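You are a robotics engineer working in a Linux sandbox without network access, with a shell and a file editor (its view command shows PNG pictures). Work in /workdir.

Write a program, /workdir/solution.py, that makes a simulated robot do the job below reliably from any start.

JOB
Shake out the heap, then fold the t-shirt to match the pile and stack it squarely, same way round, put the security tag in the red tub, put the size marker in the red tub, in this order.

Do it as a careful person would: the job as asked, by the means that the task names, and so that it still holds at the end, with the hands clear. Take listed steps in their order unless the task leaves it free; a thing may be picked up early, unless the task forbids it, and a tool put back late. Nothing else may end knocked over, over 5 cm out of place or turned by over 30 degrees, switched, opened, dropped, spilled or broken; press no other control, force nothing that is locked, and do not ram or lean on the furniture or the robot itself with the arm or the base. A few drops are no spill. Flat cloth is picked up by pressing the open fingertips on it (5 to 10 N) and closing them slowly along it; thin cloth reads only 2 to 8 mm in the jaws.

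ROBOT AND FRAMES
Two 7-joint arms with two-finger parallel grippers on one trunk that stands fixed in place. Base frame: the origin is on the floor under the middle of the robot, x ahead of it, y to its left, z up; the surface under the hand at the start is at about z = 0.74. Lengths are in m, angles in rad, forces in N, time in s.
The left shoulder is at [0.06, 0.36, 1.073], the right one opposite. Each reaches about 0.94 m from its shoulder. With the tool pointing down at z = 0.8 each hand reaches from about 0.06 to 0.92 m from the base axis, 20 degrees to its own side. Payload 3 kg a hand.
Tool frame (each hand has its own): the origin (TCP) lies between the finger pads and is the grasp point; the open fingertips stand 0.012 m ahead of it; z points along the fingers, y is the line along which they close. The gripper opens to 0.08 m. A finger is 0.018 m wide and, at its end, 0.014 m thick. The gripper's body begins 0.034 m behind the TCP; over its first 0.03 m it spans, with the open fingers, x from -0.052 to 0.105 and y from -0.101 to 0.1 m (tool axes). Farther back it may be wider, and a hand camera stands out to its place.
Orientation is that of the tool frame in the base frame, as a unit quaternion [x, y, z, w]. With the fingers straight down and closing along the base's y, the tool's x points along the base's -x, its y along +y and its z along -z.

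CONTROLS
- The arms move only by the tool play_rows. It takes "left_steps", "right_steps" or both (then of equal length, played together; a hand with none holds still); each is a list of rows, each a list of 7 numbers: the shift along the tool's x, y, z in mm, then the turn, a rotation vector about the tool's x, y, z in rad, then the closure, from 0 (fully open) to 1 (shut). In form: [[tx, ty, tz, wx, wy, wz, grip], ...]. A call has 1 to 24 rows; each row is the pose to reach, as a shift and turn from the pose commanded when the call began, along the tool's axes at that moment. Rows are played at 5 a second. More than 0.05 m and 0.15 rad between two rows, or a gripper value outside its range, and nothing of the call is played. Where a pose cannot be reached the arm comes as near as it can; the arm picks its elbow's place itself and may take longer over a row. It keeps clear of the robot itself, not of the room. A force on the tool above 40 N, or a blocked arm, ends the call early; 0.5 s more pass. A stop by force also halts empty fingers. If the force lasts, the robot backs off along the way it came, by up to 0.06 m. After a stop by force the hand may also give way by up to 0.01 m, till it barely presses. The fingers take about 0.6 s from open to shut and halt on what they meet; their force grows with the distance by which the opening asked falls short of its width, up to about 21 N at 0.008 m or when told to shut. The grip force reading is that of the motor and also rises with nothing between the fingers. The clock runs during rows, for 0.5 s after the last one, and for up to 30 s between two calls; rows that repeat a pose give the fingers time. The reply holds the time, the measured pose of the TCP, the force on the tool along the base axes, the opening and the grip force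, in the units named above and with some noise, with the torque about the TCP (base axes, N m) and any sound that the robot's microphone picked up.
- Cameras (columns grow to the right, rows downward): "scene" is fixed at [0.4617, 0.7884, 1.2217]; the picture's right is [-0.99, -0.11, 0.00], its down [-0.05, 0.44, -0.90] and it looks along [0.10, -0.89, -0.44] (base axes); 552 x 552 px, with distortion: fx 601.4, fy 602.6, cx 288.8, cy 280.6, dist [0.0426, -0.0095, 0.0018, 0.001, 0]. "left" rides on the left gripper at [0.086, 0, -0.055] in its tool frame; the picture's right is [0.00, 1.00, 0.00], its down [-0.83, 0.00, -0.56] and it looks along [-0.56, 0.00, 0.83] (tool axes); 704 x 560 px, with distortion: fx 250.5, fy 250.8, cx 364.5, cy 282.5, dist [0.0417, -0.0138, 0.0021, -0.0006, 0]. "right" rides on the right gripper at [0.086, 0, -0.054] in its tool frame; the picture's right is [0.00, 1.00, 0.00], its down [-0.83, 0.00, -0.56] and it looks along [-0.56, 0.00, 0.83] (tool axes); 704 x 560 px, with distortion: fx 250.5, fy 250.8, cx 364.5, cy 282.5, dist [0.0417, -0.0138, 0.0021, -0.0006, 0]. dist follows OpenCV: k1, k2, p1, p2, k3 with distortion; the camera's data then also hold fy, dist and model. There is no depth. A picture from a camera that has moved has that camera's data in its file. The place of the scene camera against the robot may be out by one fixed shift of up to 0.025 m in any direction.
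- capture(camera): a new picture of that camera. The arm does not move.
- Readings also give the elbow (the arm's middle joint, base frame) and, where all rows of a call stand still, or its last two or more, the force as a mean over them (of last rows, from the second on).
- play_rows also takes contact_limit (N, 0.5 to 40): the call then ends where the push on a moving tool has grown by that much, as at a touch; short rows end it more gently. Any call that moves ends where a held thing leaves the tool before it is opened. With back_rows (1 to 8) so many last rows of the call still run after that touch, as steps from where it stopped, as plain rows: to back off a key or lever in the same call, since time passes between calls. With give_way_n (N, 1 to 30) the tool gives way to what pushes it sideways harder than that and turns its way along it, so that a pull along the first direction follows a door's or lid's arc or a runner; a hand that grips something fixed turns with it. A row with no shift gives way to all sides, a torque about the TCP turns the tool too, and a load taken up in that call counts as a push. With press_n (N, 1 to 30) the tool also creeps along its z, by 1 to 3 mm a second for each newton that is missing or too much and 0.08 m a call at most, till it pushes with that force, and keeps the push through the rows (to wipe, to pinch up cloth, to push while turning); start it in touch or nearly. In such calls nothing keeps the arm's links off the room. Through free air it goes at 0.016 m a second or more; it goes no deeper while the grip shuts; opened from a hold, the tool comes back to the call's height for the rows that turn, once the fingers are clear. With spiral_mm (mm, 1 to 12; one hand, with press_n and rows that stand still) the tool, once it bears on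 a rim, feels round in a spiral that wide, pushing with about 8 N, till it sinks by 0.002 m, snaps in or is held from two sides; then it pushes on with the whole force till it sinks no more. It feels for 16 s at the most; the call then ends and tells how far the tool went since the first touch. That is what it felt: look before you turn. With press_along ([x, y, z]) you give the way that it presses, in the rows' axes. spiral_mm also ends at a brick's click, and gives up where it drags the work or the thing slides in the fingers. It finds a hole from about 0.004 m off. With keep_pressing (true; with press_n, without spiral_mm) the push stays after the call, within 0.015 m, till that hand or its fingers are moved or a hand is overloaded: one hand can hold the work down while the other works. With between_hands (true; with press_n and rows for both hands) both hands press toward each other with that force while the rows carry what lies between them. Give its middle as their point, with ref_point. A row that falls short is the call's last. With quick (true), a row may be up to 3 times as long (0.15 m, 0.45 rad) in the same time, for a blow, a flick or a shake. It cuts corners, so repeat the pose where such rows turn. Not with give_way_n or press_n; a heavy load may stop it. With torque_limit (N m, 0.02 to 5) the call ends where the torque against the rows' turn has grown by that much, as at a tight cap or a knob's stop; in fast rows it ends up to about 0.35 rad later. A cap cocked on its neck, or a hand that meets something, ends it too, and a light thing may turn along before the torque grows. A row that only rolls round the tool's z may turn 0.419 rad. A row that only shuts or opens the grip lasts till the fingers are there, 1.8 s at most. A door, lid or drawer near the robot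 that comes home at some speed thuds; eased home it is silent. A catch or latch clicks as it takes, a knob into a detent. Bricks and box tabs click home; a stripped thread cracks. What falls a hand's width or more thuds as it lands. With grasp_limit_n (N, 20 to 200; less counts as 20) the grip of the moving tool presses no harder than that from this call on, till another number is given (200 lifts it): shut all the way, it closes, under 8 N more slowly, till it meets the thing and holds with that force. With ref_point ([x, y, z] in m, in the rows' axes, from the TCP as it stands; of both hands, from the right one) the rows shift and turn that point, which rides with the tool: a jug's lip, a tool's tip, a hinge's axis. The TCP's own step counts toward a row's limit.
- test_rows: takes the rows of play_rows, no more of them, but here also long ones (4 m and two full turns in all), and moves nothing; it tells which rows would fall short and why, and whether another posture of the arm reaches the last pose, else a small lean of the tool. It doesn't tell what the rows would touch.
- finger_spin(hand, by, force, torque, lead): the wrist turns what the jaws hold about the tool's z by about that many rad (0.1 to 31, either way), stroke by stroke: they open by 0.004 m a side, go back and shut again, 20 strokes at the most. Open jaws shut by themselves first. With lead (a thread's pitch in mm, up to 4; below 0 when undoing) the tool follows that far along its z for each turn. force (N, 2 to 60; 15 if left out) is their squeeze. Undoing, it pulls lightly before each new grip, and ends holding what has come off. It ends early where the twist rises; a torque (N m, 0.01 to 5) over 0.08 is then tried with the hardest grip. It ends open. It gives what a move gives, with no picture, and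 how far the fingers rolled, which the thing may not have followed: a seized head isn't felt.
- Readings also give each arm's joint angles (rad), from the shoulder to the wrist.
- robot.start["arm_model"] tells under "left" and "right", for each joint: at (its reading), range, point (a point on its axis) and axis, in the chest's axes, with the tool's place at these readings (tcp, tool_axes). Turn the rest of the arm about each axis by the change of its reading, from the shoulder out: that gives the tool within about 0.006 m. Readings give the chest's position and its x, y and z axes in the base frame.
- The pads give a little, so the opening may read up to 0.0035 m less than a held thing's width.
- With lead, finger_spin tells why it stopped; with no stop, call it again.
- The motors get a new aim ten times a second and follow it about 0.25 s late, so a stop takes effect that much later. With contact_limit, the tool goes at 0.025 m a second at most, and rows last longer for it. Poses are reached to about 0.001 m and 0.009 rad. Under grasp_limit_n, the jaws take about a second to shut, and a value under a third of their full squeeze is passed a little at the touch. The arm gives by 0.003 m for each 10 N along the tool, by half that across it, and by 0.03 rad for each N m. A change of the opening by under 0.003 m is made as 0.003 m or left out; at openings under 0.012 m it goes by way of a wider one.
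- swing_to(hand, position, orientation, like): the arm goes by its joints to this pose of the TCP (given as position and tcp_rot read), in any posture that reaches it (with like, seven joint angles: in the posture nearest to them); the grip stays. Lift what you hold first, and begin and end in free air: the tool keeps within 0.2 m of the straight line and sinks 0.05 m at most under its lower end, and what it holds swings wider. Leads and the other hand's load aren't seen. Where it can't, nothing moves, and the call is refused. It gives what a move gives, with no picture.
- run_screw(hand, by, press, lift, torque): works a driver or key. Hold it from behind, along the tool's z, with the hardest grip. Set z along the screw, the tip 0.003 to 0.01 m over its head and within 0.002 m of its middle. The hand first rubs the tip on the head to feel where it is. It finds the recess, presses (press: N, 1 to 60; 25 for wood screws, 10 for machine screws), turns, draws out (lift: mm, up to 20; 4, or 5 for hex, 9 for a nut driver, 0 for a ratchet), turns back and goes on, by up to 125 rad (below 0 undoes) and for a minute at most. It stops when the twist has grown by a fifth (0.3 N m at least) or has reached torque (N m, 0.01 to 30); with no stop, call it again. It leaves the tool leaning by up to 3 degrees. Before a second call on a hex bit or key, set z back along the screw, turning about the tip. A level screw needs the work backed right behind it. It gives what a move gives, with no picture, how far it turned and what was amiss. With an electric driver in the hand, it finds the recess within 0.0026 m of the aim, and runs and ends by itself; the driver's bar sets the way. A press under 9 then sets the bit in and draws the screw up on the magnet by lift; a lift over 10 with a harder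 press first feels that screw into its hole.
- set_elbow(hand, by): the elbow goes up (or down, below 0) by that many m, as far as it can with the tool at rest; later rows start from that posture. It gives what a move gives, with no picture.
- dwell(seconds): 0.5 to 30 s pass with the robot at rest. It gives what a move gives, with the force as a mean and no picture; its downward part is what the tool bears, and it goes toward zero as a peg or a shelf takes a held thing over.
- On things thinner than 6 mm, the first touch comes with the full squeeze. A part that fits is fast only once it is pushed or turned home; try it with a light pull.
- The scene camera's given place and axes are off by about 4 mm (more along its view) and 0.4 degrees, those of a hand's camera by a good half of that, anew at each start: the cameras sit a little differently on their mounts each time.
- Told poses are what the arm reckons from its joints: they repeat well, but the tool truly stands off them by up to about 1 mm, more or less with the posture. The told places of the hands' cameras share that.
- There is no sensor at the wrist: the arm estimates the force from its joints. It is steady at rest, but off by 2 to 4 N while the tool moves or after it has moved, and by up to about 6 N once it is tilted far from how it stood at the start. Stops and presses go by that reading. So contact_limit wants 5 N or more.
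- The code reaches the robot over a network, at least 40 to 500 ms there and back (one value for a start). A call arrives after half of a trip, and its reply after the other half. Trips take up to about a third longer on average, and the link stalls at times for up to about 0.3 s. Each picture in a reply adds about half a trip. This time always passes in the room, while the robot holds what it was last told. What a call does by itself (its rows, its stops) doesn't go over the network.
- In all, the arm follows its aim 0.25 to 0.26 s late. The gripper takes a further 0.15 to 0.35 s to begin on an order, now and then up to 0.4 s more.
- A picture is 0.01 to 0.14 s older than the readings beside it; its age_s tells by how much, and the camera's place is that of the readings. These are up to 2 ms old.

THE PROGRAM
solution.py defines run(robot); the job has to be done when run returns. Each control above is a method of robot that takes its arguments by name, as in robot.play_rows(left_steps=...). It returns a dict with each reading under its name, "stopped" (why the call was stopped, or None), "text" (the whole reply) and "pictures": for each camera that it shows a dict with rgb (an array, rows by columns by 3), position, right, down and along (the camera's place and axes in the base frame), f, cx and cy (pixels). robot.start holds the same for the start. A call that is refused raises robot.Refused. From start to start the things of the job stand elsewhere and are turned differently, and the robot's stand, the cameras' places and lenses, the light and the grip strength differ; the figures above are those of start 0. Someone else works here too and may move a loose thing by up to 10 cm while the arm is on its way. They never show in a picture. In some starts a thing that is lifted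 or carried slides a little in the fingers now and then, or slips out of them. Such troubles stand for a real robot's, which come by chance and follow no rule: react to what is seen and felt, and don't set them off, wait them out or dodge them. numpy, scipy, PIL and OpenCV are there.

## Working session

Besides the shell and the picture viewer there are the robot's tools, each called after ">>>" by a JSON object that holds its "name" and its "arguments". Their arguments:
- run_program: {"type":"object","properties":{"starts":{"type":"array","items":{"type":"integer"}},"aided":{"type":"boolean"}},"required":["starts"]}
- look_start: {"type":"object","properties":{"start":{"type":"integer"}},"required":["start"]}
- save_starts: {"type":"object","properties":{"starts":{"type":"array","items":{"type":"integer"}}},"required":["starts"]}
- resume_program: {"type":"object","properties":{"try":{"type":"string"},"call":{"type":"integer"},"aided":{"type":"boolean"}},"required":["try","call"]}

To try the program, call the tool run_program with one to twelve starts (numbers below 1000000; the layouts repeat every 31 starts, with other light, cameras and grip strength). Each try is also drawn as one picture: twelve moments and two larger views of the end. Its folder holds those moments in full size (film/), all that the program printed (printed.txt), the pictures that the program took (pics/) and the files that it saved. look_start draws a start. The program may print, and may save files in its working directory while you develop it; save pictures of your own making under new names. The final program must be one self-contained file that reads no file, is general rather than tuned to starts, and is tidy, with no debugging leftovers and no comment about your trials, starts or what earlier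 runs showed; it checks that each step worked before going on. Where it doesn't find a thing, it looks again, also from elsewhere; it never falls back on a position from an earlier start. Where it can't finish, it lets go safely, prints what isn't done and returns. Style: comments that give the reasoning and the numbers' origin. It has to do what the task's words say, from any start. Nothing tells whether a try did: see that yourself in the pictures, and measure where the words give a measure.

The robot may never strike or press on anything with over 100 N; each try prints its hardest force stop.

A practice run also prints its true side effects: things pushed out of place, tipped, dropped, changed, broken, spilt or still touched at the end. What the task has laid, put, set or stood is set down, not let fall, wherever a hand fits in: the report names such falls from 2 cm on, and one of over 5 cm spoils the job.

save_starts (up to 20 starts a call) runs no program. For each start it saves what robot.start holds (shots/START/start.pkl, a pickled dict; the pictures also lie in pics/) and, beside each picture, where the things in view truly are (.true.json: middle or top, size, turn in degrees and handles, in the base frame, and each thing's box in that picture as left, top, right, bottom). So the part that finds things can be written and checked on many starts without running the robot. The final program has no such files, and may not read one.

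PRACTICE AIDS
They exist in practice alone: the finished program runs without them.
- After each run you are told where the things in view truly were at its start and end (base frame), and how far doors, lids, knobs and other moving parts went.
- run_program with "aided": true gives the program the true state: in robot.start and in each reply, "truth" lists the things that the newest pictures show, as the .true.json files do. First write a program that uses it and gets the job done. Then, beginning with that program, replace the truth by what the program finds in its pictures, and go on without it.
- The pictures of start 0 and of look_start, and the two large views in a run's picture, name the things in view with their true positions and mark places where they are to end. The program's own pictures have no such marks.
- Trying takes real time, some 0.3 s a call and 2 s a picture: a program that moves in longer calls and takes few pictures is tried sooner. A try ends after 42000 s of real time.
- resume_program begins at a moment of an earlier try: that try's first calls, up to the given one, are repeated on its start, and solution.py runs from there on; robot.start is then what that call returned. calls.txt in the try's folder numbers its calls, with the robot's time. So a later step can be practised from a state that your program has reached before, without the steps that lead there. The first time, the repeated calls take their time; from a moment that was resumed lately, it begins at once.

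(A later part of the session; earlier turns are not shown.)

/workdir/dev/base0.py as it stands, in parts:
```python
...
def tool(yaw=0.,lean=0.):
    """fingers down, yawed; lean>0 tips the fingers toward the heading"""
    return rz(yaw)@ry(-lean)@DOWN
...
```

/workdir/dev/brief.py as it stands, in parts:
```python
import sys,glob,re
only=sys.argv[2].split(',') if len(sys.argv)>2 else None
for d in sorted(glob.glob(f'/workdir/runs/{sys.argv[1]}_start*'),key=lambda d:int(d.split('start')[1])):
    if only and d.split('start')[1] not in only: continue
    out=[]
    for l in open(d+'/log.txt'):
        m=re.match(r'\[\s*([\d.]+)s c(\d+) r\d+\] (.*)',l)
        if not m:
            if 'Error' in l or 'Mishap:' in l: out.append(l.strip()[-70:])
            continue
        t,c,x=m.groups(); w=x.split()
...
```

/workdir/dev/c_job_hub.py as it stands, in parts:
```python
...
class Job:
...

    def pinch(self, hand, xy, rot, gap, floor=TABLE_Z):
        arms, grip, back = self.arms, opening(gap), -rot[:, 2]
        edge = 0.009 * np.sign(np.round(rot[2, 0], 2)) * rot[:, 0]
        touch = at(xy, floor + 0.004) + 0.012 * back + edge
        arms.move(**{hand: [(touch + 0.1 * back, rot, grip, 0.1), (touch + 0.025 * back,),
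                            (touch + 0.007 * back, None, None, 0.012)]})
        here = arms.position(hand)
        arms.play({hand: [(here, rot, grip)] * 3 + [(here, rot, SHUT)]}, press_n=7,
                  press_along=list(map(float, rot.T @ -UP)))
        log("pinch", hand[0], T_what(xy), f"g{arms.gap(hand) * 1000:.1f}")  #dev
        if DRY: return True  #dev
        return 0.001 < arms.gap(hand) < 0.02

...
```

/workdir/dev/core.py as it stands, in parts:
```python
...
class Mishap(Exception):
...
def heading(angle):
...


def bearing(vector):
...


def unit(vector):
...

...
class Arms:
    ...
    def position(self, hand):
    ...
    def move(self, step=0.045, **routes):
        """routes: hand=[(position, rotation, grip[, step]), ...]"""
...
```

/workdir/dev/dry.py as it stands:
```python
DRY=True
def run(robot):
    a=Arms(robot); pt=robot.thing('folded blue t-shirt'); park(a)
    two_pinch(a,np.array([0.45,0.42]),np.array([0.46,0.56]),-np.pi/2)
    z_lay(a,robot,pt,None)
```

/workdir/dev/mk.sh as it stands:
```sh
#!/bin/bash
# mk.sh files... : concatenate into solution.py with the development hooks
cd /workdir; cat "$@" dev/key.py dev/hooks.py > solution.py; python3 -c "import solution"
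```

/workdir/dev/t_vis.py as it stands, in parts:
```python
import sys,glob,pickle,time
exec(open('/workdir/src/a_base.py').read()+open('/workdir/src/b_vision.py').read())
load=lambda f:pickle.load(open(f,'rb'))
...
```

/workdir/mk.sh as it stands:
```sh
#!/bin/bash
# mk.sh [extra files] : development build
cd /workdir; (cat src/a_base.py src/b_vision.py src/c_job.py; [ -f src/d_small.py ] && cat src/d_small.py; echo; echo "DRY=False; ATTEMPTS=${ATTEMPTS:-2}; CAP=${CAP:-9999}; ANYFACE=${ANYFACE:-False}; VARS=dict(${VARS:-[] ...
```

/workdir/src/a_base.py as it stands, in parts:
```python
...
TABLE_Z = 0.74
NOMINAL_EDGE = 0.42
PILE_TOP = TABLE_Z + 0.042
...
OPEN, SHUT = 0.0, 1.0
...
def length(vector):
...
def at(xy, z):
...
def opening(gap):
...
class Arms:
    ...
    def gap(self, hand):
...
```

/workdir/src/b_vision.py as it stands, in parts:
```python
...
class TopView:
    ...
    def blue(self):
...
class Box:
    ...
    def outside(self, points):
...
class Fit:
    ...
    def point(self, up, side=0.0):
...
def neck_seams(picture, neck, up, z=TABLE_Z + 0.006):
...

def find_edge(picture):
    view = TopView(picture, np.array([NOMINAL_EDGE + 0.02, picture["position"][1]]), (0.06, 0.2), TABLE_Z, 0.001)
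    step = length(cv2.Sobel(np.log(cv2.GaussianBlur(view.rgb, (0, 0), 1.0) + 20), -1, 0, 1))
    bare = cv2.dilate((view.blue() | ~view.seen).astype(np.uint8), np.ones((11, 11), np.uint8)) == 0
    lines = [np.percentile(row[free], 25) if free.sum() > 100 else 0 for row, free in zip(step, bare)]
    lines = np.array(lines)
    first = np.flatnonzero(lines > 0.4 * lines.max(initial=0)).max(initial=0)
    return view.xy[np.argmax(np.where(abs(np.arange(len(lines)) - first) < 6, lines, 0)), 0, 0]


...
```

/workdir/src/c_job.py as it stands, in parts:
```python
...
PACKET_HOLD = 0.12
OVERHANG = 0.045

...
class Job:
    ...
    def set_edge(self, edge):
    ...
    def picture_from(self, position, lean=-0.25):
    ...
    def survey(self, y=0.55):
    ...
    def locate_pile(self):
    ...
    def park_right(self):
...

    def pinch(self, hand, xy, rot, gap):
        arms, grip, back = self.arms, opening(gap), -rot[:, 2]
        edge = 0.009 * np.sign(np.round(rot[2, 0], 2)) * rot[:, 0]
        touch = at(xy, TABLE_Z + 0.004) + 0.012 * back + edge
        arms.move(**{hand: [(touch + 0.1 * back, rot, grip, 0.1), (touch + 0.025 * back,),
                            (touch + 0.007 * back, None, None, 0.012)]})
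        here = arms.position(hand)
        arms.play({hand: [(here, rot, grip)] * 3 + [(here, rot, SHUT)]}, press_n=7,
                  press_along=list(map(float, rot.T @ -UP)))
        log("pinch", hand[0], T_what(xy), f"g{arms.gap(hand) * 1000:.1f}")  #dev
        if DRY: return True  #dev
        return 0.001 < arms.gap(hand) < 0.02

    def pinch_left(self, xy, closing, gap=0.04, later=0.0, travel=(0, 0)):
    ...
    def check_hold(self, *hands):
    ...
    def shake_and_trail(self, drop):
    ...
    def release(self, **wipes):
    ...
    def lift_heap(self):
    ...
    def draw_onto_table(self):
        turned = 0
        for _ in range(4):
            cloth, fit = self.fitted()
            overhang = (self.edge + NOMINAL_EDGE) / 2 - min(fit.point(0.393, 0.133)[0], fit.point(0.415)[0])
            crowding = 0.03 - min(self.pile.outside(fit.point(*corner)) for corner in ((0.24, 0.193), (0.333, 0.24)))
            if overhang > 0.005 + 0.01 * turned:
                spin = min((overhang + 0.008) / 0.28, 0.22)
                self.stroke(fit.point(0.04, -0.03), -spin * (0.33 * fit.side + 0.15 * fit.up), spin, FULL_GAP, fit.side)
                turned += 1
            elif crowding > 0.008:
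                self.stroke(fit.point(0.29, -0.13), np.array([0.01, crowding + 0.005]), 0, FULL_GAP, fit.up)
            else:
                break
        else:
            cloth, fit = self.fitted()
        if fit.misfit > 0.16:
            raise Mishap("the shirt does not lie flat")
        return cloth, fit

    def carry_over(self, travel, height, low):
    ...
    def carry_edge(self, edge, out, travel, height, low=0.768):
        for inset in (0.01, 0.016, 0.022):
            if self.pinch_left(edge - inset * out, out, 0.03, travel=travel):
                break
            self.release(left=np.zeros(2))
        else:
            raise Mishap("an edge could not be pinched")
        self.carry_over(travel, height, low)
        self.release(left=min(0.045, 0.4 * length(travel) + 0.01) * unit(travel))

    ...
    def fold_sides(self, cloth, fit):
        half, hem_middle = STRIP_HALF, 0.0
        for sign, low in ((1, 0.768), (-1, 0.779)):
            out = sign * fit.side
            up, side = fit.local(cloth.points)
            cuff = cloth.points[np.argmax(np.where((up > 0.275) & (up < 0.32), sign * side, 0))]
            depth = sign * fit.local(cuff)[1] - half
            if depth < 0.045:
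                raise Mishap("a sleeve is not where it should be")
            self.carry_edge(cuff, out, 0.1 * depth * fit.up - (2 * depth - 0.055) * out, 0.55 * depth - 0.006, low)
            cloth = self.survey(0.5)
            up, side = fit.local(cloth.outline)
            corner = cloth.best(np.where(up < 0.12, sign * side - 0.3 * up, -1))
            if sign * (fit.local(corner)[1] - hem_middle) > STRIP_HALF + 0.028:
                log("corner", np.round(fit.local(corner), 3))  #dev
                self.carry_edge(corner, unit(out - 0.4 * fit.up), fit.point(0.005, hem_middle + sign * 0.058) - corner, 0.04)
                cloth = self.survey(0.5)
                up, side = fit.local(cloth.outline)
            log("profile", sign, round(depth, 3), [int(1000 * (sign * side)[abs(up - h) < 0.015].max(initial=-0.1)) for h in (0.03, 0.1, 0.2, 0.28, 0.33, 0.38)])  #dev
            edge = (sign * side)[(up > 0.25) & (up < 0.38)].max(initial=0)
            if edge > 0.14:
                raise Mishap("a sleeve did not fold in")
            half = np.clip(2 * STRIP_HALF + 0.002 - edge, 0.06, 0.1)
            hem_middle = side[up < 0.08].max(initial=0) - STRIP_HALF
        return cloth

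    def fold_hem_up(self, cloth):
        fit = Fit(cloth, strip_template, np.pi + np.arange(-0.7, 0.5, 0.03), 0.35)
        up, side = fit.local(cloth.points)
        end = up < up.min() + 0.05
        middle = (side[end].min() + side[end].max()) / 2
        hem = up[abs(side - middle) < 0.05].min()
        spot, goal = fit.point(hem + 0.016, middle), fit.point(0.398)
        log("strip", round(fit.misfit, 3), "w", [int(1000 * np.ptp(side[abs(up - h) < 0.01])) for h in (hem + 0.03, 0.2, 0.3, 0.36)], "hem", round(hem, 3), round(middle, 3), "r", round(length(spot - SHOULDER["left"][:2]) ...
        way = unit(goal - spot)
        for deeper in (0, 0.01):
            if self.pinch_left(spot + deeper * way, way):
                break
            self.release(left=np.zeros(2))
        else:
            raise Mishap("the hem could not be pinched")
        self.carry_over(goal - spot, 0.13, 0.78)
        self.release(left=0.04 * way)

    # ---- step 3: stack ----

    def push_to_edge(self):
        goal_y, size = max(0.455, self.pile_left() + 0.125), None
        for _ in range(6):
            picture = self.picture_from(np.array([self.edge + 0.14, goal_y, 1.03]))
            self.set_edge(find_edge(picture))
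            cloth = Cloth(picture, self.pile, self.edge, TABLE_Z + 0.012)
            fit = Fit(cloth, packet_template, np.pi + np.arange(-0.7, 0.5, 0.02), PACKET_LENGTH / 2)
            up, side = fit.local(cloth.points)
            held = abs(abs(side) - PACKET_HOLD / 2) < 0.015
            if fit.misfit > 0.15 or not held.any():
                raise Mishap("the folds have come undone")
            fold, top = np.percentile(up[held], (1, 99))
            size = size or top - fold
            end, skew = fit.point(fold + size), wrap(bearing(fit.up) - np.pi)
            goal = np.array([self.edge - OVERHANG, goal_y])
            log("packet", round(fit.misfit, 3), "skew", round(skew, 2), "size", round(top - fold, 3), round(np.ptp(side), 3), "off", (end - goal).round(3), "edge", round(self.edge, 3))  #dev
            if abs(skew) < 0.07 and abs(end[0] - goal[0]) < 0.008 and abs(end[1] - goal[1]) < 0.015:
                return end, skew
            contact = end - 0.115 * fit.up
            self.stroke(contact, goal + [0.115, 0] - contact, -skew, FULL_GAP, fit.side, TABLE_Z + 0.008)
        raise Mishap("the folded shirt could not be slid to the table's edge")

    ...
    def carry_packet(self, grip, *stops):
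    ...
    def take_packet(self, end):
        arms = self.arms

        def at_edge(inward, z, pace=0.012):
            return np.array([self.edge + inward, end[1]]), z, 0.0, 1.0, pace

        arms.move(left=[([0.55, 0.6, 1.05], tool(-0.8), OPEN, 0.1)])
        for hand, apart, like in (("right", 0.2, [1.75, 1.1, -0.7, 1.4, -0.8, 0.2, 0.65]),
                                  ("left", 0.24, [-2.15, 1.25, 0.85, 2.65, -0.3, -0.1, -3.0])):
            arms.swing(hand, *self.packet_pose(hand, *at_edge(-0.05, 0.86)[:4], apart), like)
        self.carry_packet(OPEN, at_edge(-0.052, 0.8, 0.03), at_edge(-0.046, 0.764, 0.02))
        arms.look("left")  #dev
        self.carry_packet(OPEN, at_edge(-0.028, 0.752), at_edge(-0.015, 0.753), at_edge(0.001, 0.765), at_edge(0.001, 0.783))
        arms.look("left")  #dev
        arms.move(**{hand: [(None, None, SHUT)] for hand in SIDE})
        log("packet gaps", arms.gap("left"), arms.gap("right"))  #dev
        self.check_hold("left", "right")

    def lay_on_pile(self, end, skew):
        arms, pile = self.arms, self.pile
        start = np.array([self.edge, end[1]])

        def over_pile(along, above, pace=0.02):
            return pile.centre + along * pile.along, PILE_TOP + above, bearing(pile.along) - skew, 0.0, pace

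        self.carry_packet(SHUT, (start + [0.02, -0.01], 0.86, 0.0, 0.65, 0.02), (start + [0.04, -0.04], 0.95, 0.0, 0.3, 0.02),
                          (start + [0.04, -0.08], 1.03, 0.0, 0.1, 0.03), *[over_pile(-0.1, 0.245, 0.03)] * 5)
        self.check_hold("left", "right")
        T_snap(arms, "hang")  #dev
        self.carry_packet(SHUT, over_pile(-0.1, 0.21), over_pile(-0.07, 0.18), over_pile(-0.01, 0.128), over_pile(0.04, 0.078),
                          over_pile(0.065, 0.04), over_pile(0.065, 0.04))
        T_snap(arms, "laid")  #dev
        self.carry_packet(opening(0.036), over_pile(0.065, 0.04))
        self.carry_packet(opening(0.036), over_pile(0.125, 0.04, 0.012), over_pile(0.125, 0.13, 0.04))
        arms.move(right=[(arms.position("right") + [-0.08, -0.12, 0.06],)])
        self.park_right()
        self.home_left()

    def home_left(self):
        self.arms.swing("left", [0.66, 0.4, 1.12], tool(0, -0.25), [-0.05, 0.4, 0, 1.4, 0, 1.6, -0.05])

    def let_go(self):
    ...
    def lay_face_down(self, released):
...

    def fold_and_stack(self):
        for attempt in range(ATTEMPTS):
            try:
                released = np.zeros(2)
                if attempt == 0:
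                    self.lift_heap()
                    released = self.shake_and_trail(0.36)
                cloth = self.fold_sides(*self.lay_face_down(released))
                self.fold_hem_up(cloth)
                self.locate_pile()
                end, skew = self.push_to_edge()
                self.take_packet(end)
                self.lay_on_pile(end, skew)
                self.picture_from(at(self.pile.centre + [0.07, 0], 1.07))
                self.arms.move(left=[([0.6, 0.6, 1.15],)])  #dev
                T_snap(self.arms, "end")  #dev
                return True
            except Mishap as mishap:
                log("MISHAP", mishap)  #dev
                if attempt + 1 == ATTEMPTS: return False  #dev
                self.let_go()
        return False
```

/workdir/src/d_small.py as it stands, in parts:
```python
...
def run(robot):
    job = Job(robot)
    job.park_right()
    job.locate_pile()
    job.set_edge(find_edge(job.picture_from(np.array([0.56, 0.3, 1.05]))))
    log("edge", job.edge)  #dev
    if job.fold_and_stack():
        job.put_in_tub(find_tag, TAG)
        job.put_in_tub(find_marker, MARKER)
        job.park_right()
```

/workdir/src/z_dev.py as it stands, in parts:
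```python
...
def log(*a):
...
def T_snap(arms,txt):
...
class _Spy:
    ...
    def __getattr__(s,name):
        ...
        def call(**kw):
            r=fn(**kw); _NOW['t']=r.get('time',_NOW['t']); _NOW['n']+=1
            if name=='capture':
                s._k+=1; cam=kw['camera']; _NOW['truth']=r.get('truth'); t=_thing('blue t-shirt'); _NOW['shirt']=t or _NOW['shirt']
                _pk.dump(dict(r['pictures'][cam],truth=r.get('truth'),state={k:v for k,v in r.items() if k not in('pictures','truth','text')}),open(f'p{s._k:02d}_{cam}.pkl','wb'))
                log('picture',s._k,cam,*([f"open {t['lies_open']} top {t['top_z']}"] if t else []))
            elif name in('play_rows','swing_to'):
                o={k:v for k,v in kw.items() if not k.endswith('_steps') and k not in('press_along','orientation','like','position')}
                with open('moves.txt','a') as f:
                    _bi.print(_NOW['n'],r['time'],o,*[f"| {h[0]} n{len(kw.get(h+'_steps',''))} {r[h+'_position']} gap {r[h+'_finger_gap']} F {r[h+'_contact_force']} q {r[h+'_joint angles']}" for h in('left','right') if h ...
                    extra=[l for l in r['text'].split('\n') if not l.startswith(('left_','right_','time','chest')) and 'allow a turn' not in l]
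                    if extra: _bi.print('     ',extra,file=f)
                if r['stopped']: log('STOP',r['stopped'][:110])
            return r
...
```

View /workdir/dev/o.png

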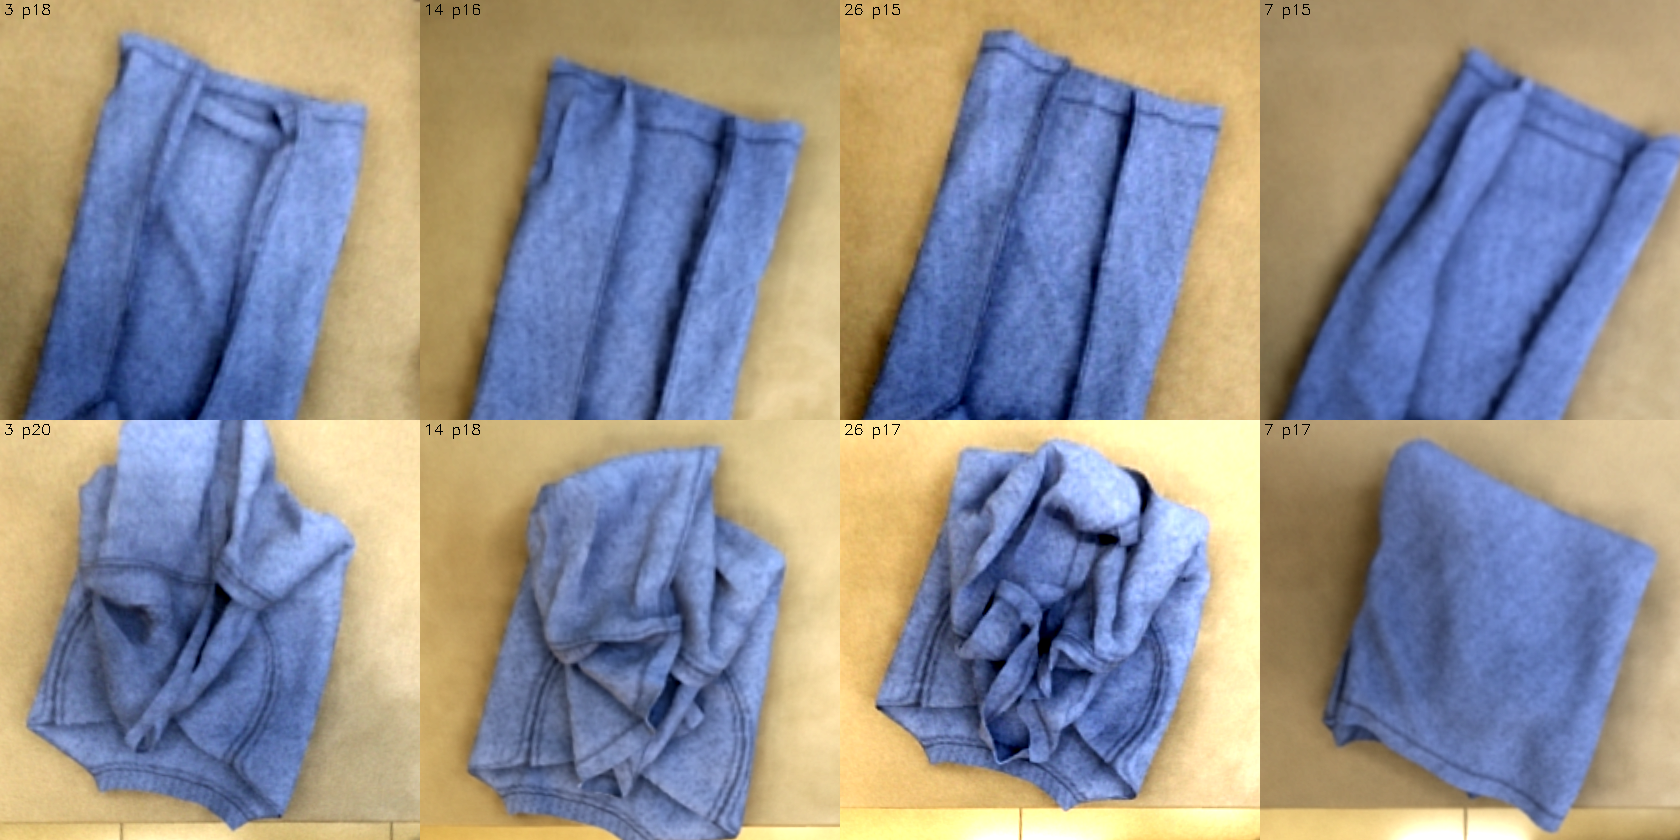

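```bash
cd /workdir; cp src/c_job.py dev/c_job_036.py; grep -h "\] edge" runs/036_start*/log.txt | awk '{printf "%.3f ",$NF}'; python3 - <<'E'
import re
p='/workdir/src/c_job.py'; s=open(p).read()
def rep(a,b,n=1):
    global s
    assert s.count(a)>=1,a
    s=s.replace(a,b)
rep("OVERHANG = 0.045","OVERHANG = 0.05")
rep("def pinch(self, hand, xy, rot, gap):","def pinch(self, hand, xy, rot, gap, floor=TABLE_Z):")
rep("touch = at(xy, TABLE_Z + 0.004) + 0.012 * back + edge","touch = at(xy, floor + 0.004) + 0.012 * back + edge")
rep("(touch + 0.007 * back, None, None, 0.012)]})","(touch + 0.003 * back, None, None, 0.012)]})")
rep("[(here, rot, grip)] * 3 + [(here, rot, SHUT)]","[(here, rot, grip)] * 4 + [(here, rot, SHUT)]")
rep("crowding = 0.03 - min","crowding = 0.036 - min")
rep("for inset in (0.01, 0.016, 0.022):","for inset in (0.014, 0.019, 0.024):")
rep("(2 * depth - 0.055)","(2 * depth - 0.047)")
rep("""                self.carry_edge(corner, unit(out - 0.4 * fit.up), fit.point(0.005, hem_middle + sign * 0.058) - corner, 0.04)
""","""                hem = up[abs(side - sign * 0.04) < 0.015].min(initial=0.06)
                goal = fit.point(hem + 0.008, hem_middle + sign * 0.068)
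                self.carry_edge(corner, unit(out - 0.4 * fit.up), goal - corner, 0.04, 0.771)
""")
a=s.index("        spot, goal = fit.point(hem + 0.016"); b=s.index("    # ---- step 3")
s=s[:a]+'''        log("strip", round(fit.misfit, 3), "w", [int(1000 * np.ptp(side[abs(up - h) < 0.01])) for h in (hem + 0.03, 0.2, 0.3, 0.36)], "hem", round(hem, 3), round(middle, 3))  #dev
        if fit.misfit > 0.06 or hem > 0.05:
            raise Mishap("the folded sides do not make a straight strip")
        for inset, least in ((0.042, 0.003), (0.018, 0.001), (0.03, 0.001)):
            spot = fit.point(hem + inset, middle)
            if self.pinch_left(spot, fit.up):
                if self.arms.gap("left") > least:
                    break
                self.carry_over(0.015 * fit.up, 0.005, 0.766)
            self.release(left=np.zeros(2))
            self.survey(0.5)  #dev
        else:
            raise Mishap("the hem could not be pinched")
        travel = fit.point(0.38 - inset) - spot
        self.carry_over(travel, 0.36 * length(travel), 0.78)
        self.release(left=(inset + 0.02) * fit.up)

'''+s[b:]
rep("            self.set_edge(find_edge(picture))\n","            self.set_edge(find_edge(picture, self.edge, 0.012))\n")
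rep("                return end, skew\n","                return fit.point(fold), skew\n")
rep("""                return fit.point(fold), skew
""","""                return end, skew, fit.point(fold)[0] - self.edge
""")
rep("at_edge(-0.052, 0.8, 0.03), at_edge(-0.046, 0.764, 0.02))","at_edge(-0.055, 0.8, 0.03), at_edge(-0.049, 0.764, 0.02))")
rep("at_edge(-0.028, 0.752), at_edge(-0.015, 0.753), at_edge(0.001, 0.765), at_edge(0.001, 0.783))",
    "at_edge(-0.03, 0.749), at_edge(-0.015, 0.751), at_edge(0.001, 0.765), at_edge(0.002, 0.785),\n                          at_edge(0.016, 0.799))")
a=s.index("    def lay_on_pile"); b=s.index("    def home_left")
s=s[:a]+'''    def lay_on_pile(self, end, skew, drop):
        arms, pile = self.arms, self.pile
        start = np.array([self.edge, end[1]])
        landing = 0.01 - (drop + OVERHANG + 0.005) / 2

        def over_pile(along, above, pace=0.02):
            return pile.centre + along * pile.along, PILE_TOP + above, bearing(pile.along) - skew, 0.0, pace

        self.carry_packet(SHUT, (start + [0.03, -0.01], 0.86, 0.0, 0.65, 0.02), (start + [0.04, -0.04], 0.95, 0.0, 0.3, 0.02),
                          (start + [0.04, -0.08], 1.01, 0.0, 0.1, 0.03), *[over_pile(landing, drop + 0.05, 0.03)] * 5)
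        self.check_hold("left", "right")
        T_snap(arms, "hang")  #dev
        arc = [np.array([landing, 0.012]) + (drop - 0.014 - 0.014 * share) * heading(np.pi / 2 - 1.39 * share)
               for share in np.linspace(0, 1, 7)]
        self.carry_packet(SHUT, *[over_pile(*point) for point in arc])
        T_snap(arms, "laid")  #dev
        along, above = arc[-1]
        self.carry_packet(opening(0.036), over_pile(along, above))
        self.carry_packet(opening(0.036), over_pile(along + 0.085, 0.033, 0.012), over_pile(along + 0.085, 0.13, 0.04))
        arms.move(right=[(arms.position("right") + [-0.08, -0.12, 0.06],)])
        self.park_right()
        self.home_left()

    def check_stack(self):
        pile = self.pile
        picture = self.picture_from(at(pile.centre + [0.07, 0], 1.07))
        view = TopView(picture, pile.centre, (0.2, 0.2), PILE_TOP + 0.005)
        blobs = view.blobs(view.blue(), 0.02)
        if not blobs:
            raise Mishap("the pile is not where it was")
        points = view.xy[blobs[0]]
        box, beyond = Box(points), pile.outside(points).max()
        neck = pile.centre + 0.07 * pile.along
        front, back = neck_seams(self.picture_from(at(neck + [0.04, 0], 0.97)), neck, pile.along, PILE_TOP + 0.015)
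        log("stack", round(beyond, 3), round(box.long, 3), round(box.wide, 3), round(len(points) * view.cell ** 2 / box.long / box.wide, 2), "seam", round(front, 3))  #dev
        self.arms.move(left=[([0.6, 0.6, 1.15], None, None, 0.1)])  #dev
        T_snap(self.arms, "end")  #dev
        if beyond > 0.028 or front < 0.03:
            raise Mishap("the shirt does not lie neatly on the pile")

    def lift_off_pile(self):
        for along in (0.03, 0.0, 0.06):
            if self.pinch("left", self.pile.centre + along * self.pile.along, tool(-0.6), 0.05, PILE_TOP + 0.008):
                self.arms.move(left=[(at(self.arms.position("left"), 1.1), None, None, 0.03)])
                return self.shake_and_trail(0.42)
            self.release(left=np.zeros(2))

'''+s[b:]
a=s.index("    def fold_and_stack")
s=s[:a]+'''    def fold_and_stack(self):
        on_pile = False
        for attempt in range(ATTEMPTS):
            try:
                released = np.zeros(2)
                if attempt == 0:
                    self.lift_heap()
                    released = self.shake_and_trail(0.36)
                else:
                    self.let_go()
                    if on_pile:
                        self.lift_off_pile()
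                        on_pile = False
                    self.locate_pile()
                self.fold_hem_up(self.fold_sides(*self.lay_face_down(released)))
                self.locate_pile()
                end, skew, drop = self.push_to_edge()
                self.take_packet(end)
                self.lay_on_pile(end, skew, drop)
                on_pile = True
                self.check_stack()
                return True
            except Mishap as mishap:
                log("MISHAP", mishap)  #dev
        return False
'''
open(p,'w').write(s)
p='/workdir/src/b_vision.py'; s=open(p).read()
rep("""def find_edge(picture):
    view = TopView(picture, np.array([NOMINAL_EDGE + 0.02, picture["position"][1]]), (0.06, 0.2), TABLE_Z, 0.001)""","""def find_edge(picture, near, within):
    view = TopView(picture, np.array([near, picture["position"][1]]), (within, 0.2), TABLE_Z, 0.001)""")
open(p,'w').write(s)
p='/workdir/src/d_small.py'; s=open(p).read()
rep("1.05]))))","1.05])), NOMINAL_EDGE + 0.02, 0.06))")
open(p,'w').write(s)
E
python3 dev/brief.py 036 | cut -c1-900 | sed -e 's/ fit .*//'
```

```text
0.418 0.415 0.418 0.426 0.421 0.417 0.417 0.417 0.420 0.422 0.421 0.422 0.421 0.420 0.420 0.420 0.420 0.424 0.422 0.422 0.422 0.423 #0 378.3s: [p4 c13 0.29] L:s3:1 g3.1 HO:g7.1 [p5 c25 0.34] L:h1:2 g4.1 taut 0.34 0.414  [p6 c36 0.62] wide area 0.098 depths 0.21 0.24 hem 0.052 L:s2:0 g2.4 taut 0.35 0.417  [p7 c47 0.64] wide area 0.1 depths 0.26 0.26 hem 0.0 [p8 c52 0.68] hem -0.0 [0.436 0.348] [0.55  0.626] R:h0:1 g4.1 L:h1:2 g2.7 [p9 c66 0.96]
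#1 198.8s: [p4 c13 0.3] L:s2:1 g2.0 HO:g5.0 [p5 c25 0.27] L:s3:1/h0:4 g4.5 taut 0.35 0.416  [p6 c36 0.69] wide area 0.103 depths 0.27 0.26 hem 0.001 [p7 c41 0.71] hem 0.001 [0.448 0.398] [0.58 0.67] R:h1:2 g4.2 L:h0:2 g8.7 [p8 c55 0.9]
#2 321.2s: [p5 c15 0.31] L:s3:0 g2.2 HO:g4.0 [p6 c27 0.39] L:h1:1 g3.1 taut 0.35 0.417  [p7 c38 0.57] wide area 0.093 depths 0.19 0.24 hem 0.073 L:s2:1 g2.4 taut 0.35 0.421  [p8 c49 0.65] wide area 0.105 depths 0.26 0.24 hem 0.001 [p9 c54 0.67] hem 0.001 [0.454 0.384] [0.584 0.654] R:h0:1 g5.7 L:h1:2 g5.5 [p10 c68 0.94]
#3 252.5s: [p5 c15 0.32] L:s2:1/n:5 g3.3 HO:g6.7 [p6 c27 0.32] L:h0:0 g3.0 taut 0.32 0.413  [p7 c38 0.53] wide area 0.071 depths 0.18 0.18 hem 0.037 L:s3:1 g2.2 taut 0.31 0.414  [p8 c49 0.54] wide area 0.077 depths 0.23 0.22 hem 0.004 [p9 c54 0.58] hem 0.003 [0.478 0.342] [0.59  0.622] stroke [0.6  0.59] [0.01 0.03] 0.0 [p10 c58 0.6] hem -0.0 [0.468 0.37 ] [0.602 0.652] R:h1:2 g3.0 L:h0:1 g7.0 [p11 c72 0.91]
#5 230.6s: [p4 c13 0.33] L:s3:1/h0:7 g3.4 HO:g4.3 [p5 c25 0.31] L:h1:2 g3.3 taut 0.33 0.413 stop [p6 c36 0.67] wide area 0.106 depths 0.23 0.26 hem 0.062 L:s2:1 g2.1 taut 0.34 0.416  [p7 c47 0.6] wide area 0.094 depths 0.24 0.25 hem 0.0 [p8 c52 0.64] hem 0.0 [0.458 0.37 ] [0.564 0.628] R:h0:3 g2.1 L:h1:1 g2.4 [p9 c66 0.87]
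#7 357.2s: [p5 c15 0.3] L:s3:0 g2.3 HO:g3.6 [p6 c27 0.34] L:h1:2 g4.0 taut 0.35 0.415  [p7 c38 0.65] wide area 0.106 depths 0.22 0.26 hem 0.069 L:s2:1 g2.6 taut 0.35 0.418  [p8 c49 0.65] wide area 0.105 depths 0.26 0.24 hem -0.0 [p9 c54 0.7] hem 0.0 [0.446 0.372] [0.58  0.642] R:h0:1 g3.0 L:h1:2 g6.9 [p10 c68 0.94]
#9 120.7s: [p5 c15 0.32] L:s3:1/h0:7 g3.2 HO:g4.1 [p6 c27 0.32] L:h1:6 g3.8 taut 0.33 0.415  [p7 c38 0.67] wide area 0.091 depths 0.23 0.14 hem 0.061 [p8 c44 0.71] L:n:5 g2.0 STOP stopped in row 13 (left hand): the held thing left the tool; the  MISHAP stopped in row 13 (left hand): the held thing left the tool; the commanded pose is now the measured one
#11 208.4s: [p4 c13 0.31] L:s2:1/n:6 g1.4 HO:g3.8 [p5 c25 0.35] L:s3:1 g2.4 taut 0.35 0.414  [p6 c36 0.67] wide area 0.101 depths 0.27 0.26 hem -0.0 [p7 c41 0.69] hem 0.0 [0.438 0.384] [0.568 0.66 ] R:h1:1 g2.8 L:h0:2 g2.1 [p8 c55 0.93]
#14 377.4s: [p5 c15 0.31] L:s2:0 g2.1 HO:g5.9 [p6 c27 0.3] L:h0:0 g3.8 taut 0.35 0.415  [p7 c38 0.58] wide area 0.092 depths 0.21 0.26 hem 0.057 L:s3:1 g1.8 taut 0.35 0.416  [p8 c49 0.68] wide area 0.107 depths 0.27 0.28 hem 0.001 [p9 c54 0.71] hem 0.001 [0.432 0.36 ] [0.536 0.648] R:h1:0 g2.8 L:h0:1 g2.4 [p10 c68 0.92]
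#16 210.2s: [p5 c15 0.3] L:s3:0 g2.4 HO:g4.6 [p6 c27 0.34] L:s2:1/h1:6 g2.4 taut 0.34 0.419  [p7 c38 0.67] wide area 0.101 depths 0.26 0.25 hem -0.0 [p8 c43 0.7] hem -0.0 [0.436 0.35 ] [0.562 0.632] R:h0:1 g3.2 L:h1:1 g2.4 [p9 c57 0.89]
#20 221.5s: [p4 c13 0.29] L:s3:1/n:7 g2.2 HO:g4.6 [p5 c25 0.32] L:h1:1 g2.9 taut 0.35 0.415  [p6 c36 0.62] wide area 0.095 depths 0.22 0.26 hem 0.059 L:s2:1 g2.0 taut 0.35 0.417  [p7 c47 0.67] wide area 0.103 depths 0.27 0.27 hem 0.0 [p8 c52 0.7] hem 0.0 [0.434 0.374] [0.55 0.65] R:h0:1 g2.2 L:h1:1 g2.0 [p9 c66 0.95]
#26 313.1s: [p5 c15 0.28] L:s2:1/n:6 g2.4 HO:g5.1 [p6 c27 0.36] L:s3:1 g3.7 taut 0.35 0.416  [p7 c38 0.68] wide area 0.103 depths 0.26 0.26 hem 0.0 [p8 c43 0.71] hem 0.0 [0.442 0.38 ] [0.574 0.66 ] R:h1:1 g3.7 L:h0:2 g3.7 [p9 c57 0.94]
```

```bash
cd /workdir; cat src/dry.py; python3 - <<'E'
p='/workdir/src/z_dev.py'; s=open(p).read()
s=s.replace("            r=fn(**kw);","            if _NOW['t']>HARD: raise RuntimeError('hard cap')\n            r=fn(**kw);")
open(p,'w').write(s)
p='/workdir/mk.sh'; s=open(p).read()
s=s.replace("CAP=${CAP:-9999};","CAP=${CAP:-9999}; HARD=${HARD:-9999}; SMALL=${SMALL:-True};")
open(p,'w').write(s)
p='/workdir/src/d_small.py'; s=open(p).read()
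s=s.replace("    if job.fold_and_stack():\n","    if job.fold_and_stack() and SMALL:\n")
open(p,'w').write(s)
p='/workdir/src/c_job.py'; s=open(p).read()
s=s.replace("self.edge, 0.012))","self.edge, 0.015))")
open(p,'w').write(s)
E
```

```text
DRY=True; ATTEMPTS=1
def run(robot):
    job=Job(robot); a=job.arms
    def step(name,f,*x):
        try: r=f(*x); log('ok',name,r); return True
        except Mishap as m: log('FAIL',name,m)
    job.park_right(); job.locate_pile()
    job.set_edge(find_edge(job.picture_from(np.array([0.56, 0.3, 1.05])))); log('edge',job.edge)
    y={13:0.445,27:0.475,23:0.46}.get(_NOW['start'],0.46)
    log('edge2',find_edge(job.picture_from(np.array([job.edge + 0.14, y, 1.03]))))
    end=np.array([job.edge-0.045,y])
    if step('take',job.take_packet,end) and step('lay',job.lay_on_pile,end,0.0):
        job.picture_from(np.array([0.6,0.5,1.15]))
        step('tag',job.put_in_tub,find_tag,TAG); step('marker',job.put_in_tub,find_marker,MARKER); job.park_right()
```

```bash
cd /workdir; cat > src/dry.py <<'E'
DRY=True; ATTEMPTS=1
def run(robot):
    job=Job(robot); a=job.arms
    def step(name,f,*x):
        try: r=f(*x); log('ok',name,r); return True
        except Mishap as m: log('FAIL',name,m)
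    job.park_right(); job.locate_pile()
    job.set_edge(find_edge(job.picture_from(np.array([0.56, 0.3, 1.05])), NOMINAL_EDGE + 0.02, 0.06)); log('edge',job.edge)
    y={13:0.445,27:0.475,23:0.46}.get(_NOW['start'],0.46)
    log('edge2',find_edge(job.picture_from(np.array([job.edge + 0.14, y, 1.03])),job.edge,0.015))
    end=np.array([job.edge-0.045,y])
    if step('take',job.take_packet,end) and step('lay',job.lay_on_pile,end,0.0,0.165):
        step('check',job.check_stack)
        step('pinch',job.pinch,"left", job.pile.centre + 0.03 * job.pile.along, tool(-0.6), 0.05, PILE_TOP)
        job.release(left=np.zeros(2))
E
./mk.sh src/dry.py
```

```text
(no output)
```

>>> {"name": "run_program", "arguments": {"starts": [13,23,27], "aided": true}}

```text
start 13: the program ran to its end; ended at 36 s after 21 calls; force stops 0; side effects: none; picture: runs/037_start13/film.png
truly, at the start (base frame, m): blue t-shirt middle [0.669, 0.293, 0.77], its own corners (two of the hem, then the upper outer ends) [[0.598, 0.285, 0.742], [0.653, 0.291, 0.741], [0.705, 0.191, 0.741], [0.609, 0.368, 0.741]], the middle of its top edge [0.755, 0.266, 0.744], 20% lying open; security tag middle [0.596, -0.206, 0.749], turned -172.0 degrees; red tub top [0.626, -0.321, 0.743], turned 93.0 degrees; size marker middle [0.482, -0.253, 0.75], turned -22.0 degrees; folded blue t-shirt middle [0.583, -0.065, 0.771], turned -84.0 degrees; folded blue t-shirt middle [0.594, -0.057, 0.75], turned -87.0 degrees; rim block pack middle [0.545, -0.599, 0.802], turned -85.0 degrees; red tub middle [0.626, -0.321, 0.762], turned 93.0 degrees; lint sheet pack middle [0.615, -0.599, 0.807], turned -86.0 degrees; lint sheet pack middle [0.545, -0.682, 0.807], turned -85.0 degrees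; rim block pack middle [0.615, -0.682, 0.802], turned -94.0 degrees; display hook middle [0.735, -0.54, 0.807], turned -90.0 degrees
truly, at the end (base frame, m): blue t-shirt middle [0.669, 0.293, 0.77], its own corners (two of the hem, then the upper outer ends) [[0.598, 0.285, 0.742], [0.653, 0.291, 0.741], [0.705, 0.191, 0.741], [0.609, 0.368, 0.741]], the middle of its top edge [0.755, 0.266, 0.744], 20% lying open; security tag middle [0.596, -0.206, 0.749], turned -172.0 degrees; red tub top [0.626, -0.321, 0.743], turned 93.0 degrees; size marker middle [0.482, -0.253, 0.75], turned -22.0 degrees; folded blue t-shirt middle [0.583, -0.065, 0.771], turned -84.0 degrees; folded blue t-shirt middle [0.594, -0.057, 0.75], turned -87.0 degrees; red tub middle [0.626, -0.321, 0.762], turned 93.0 degrees; clothes basket middle [0.866, -0.087, 0.765], turned -91.0 degrees

start 23: the program ran to its end; ended at 66 s after 37 calls; force stops 0; side effects: none; picture: runs/037_start23/film.png
truly, at the start (base frame, m): blue t-shirt middle [0.719, 0.293, 0.77], its own corners (two of the hem, then the upper outer ends) [[0.648, 0.285, 0.742], [0.703, 0.291, 0.741], [0.755, 0.191, 0.741], [0.659, 0.368, 0.741]], the middle of its top edge [0.805, 0.266, 0.744], 20% lying open; security tag middle [0.529, -0.294, 0.749], turned -143.0 degrees; red tub top [0.641, -0.194, 0.743], turned -96.0 degrees; size marker middle [0.531, -0.234, 0.75], turned 10.0 degrees; folded blue t-shirt middle [0.617, 0.004, 0.771], turned -94.0 degrees; folded blue t-shirt middle [0.627, 0.003, 0.75], turned -97.0 degrees; red tub middle [0.641, -0.194, 0.762], turned -96.0 degrees; rim block pack middle [0.595, -0.599, 0.802], turned -85.0 degrees; lint sheet pack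 middle [0.665, -0.599, 0.807], turned -86.0 degrees
truly, at the end (base frame, m): blue t-shirt middle [0.719, 0.293, 0.77], its own corners (two of the hem, then the upper outer ends) [[0.648, 0.285, 0.742], [0.703, 0.291, 0.741], [0.755, 0.191, 0.741], [0.659, 0.368, 0.741]], the middle of its top edge [0.805, 0.266, 0.744], 20% lying open; security tag middle [0.529, -0.294, 0.749], turned -143.0 degrees; red tub top [0.641, -0.194, 0.743], turned -96.0 degrees; size marker middle [0.531, -0.234, 0.75], turned 10.0 degrees; folded blue t-shirt middle [0.62, 0.006, 0.771], turned -95.0 degrees; folded blue t-shirt middle [0.629, 0.005, 0.75], turned -97.0 degrees; red tub middle [0.641, -0.194, 0.762], turned -96.0 degrees; clothes basket middle [0.911, -0.112, 0.765], turned -92.0 degrees; rim block pack middle [0.595, -0.599, 0.802], turned -85.0 degrees

start 27: the program ran to its end; ended at 12 s after 12 calls; force stops 0; side effects: none; picture: runs/037_start27/film.png
truly, at the start (base frame, m): blue t-shirt middle [0.651, 0.468, 0.77], its own corners (two of the hem, then the upper outer ends) [[0.722, 0.476, 0.742], [0.666, 0.469, 0.741], [0.615, 0.569, 0.741], [0.711, 0.392, 0.741]], the middle of its top edge [0.564, 0.494, 0.744], 20% lying open; security tag middle [0.518, -0.095, 0.749], turned -92.0 degrees; red tub top [0.647, 0.01, 0.743], turned -88.0 degrees; size marker middle [0.548, -0.036, 0.75], turned -142.0 degrees; lint sheet pack middle [0.615, -0.399, 0.807], turned -86.0 degrees; rim block pack middle [0.545, -0.399, 0.802], turned -85.0 degrees; display hook middle [0.735, -0.34, 0.807], turned -90.0 degrees; folded blue t-shirt middle [0.575, 0.213, 0.771], turned -82.0 degrees; folded blue t-shirt middle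 [0.586, 0.224, 0.75], turned -84.0 degrees; display hook middle [0.735, -0.4, 0.807], turned -90.0 degrees; lint sheet pack middle [0.545, -0.482, 0.807], turned -85.0 degrees; rim block pack middle [0.615, -0.482, 0.802], turned -94.0 degrees; display hook middle [0.735, -0.46, 0.807], turned -90.0 degrees; red tub middle [0.647, 0.01, 0.762], turned -88.0 degrees
truly, at the end (base frame, m): blue t-shirt middle [0.651, 0.468, 0.77], its own corners (two of the hem, then the upper outer ends) [[0.722, 0.476, 0.742], [0.666, 0.469, 0.741], [0.615, 0.569, 0.741], [0.711, 0.392, 0.741]], the middle of its top edge [0.564, 0.494, 0.744], 20% lying open; security tag middle [0.518, -0.095, 0.749], turned -92.0 degrees; red tub top [0.647, 0.01, 0.743], turned -88.0 degrees; size marker middle [0.548, -0.036, 0.75], turned -142.0 degrees; folded blue t-shirt middle [0.575, 0.213, 0.771], turned -82.0 degrees; folded blue t-shirt middle [0.586, 0.224, 0.75], turned -84.0 degrees
```

```bash
cd /workdir; python3 dev/brief.py 037 | cut -c1-700 | sed -e "s/{[^}]*}//g"; grep -h -B1 "reach\|stopped" runs/037_start*/moves.txt | cut -c1-220
```

```text
#13 36.1s: [p3 c7 0.2] edge 0.41800000000000004 [p4 c9 0.2] edge2 0.41800000000000004 [p5 c14 0.2] [p6 c16 0.2] packet gaps 0.0 0.0 ok take None [p7 c20 0.2] hang  FAIL lay the left hand fell short
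#23 62.3s: [p3 c7 0.2] edge 0.4740000000000001 [p4 c9 0.2] edge2 0.4710000000000001 [p5 c14 0.2] [p6 c16 0.2] packet gaps 0.0 0.0 ok take None [p7 c20 0.2] hang  [p8 c22 0.2] laid  ok lay None [p9 c29 0.2] [p10 c31 0.2] stack -0.001 0.211 0.174 0.93 seam 0.112 [p11 c33 0.2] end {'own_corners': [[0.648, 0.285, 0.742], [0.703, 0.291, 0.741], [0.755, 0.191, 0.741], [0.659, 0.368, 0.741]], 'neck': [0.805, 0.266, 0.744], 'corners': [[0.61, 0.295, 0.751], [0.759, 0.179, 0.748], [0.81
#27 11.7s: [p3 c7 0.2] edge 0.41700000000000004 [p4 c9 0.2] edge2 0.41900000000000004 FAIL take swing_to was refused: it found no way there; nothing moved
21 36.1 {} | l n15 [0.5947, -0.0032, 0.8582] gap 0.0 F [-1.1, 2.4, -0.3] q [-2.281, -0.55, 2.843, 1.951, 0.82, 0.574, -1.522] | r n15 [0.6117, -0.1223, 0.8497] gap 0.0 F [0.7, 1.5, 0.6] q [-0.037, 0.501, 0.403, 2.084, 0.
      ['left hand out of reach, approached as far as the arm can: row 13 (row 13: the arm would meet the other arm; short by 0.009 m and 0.0 rad)']
```

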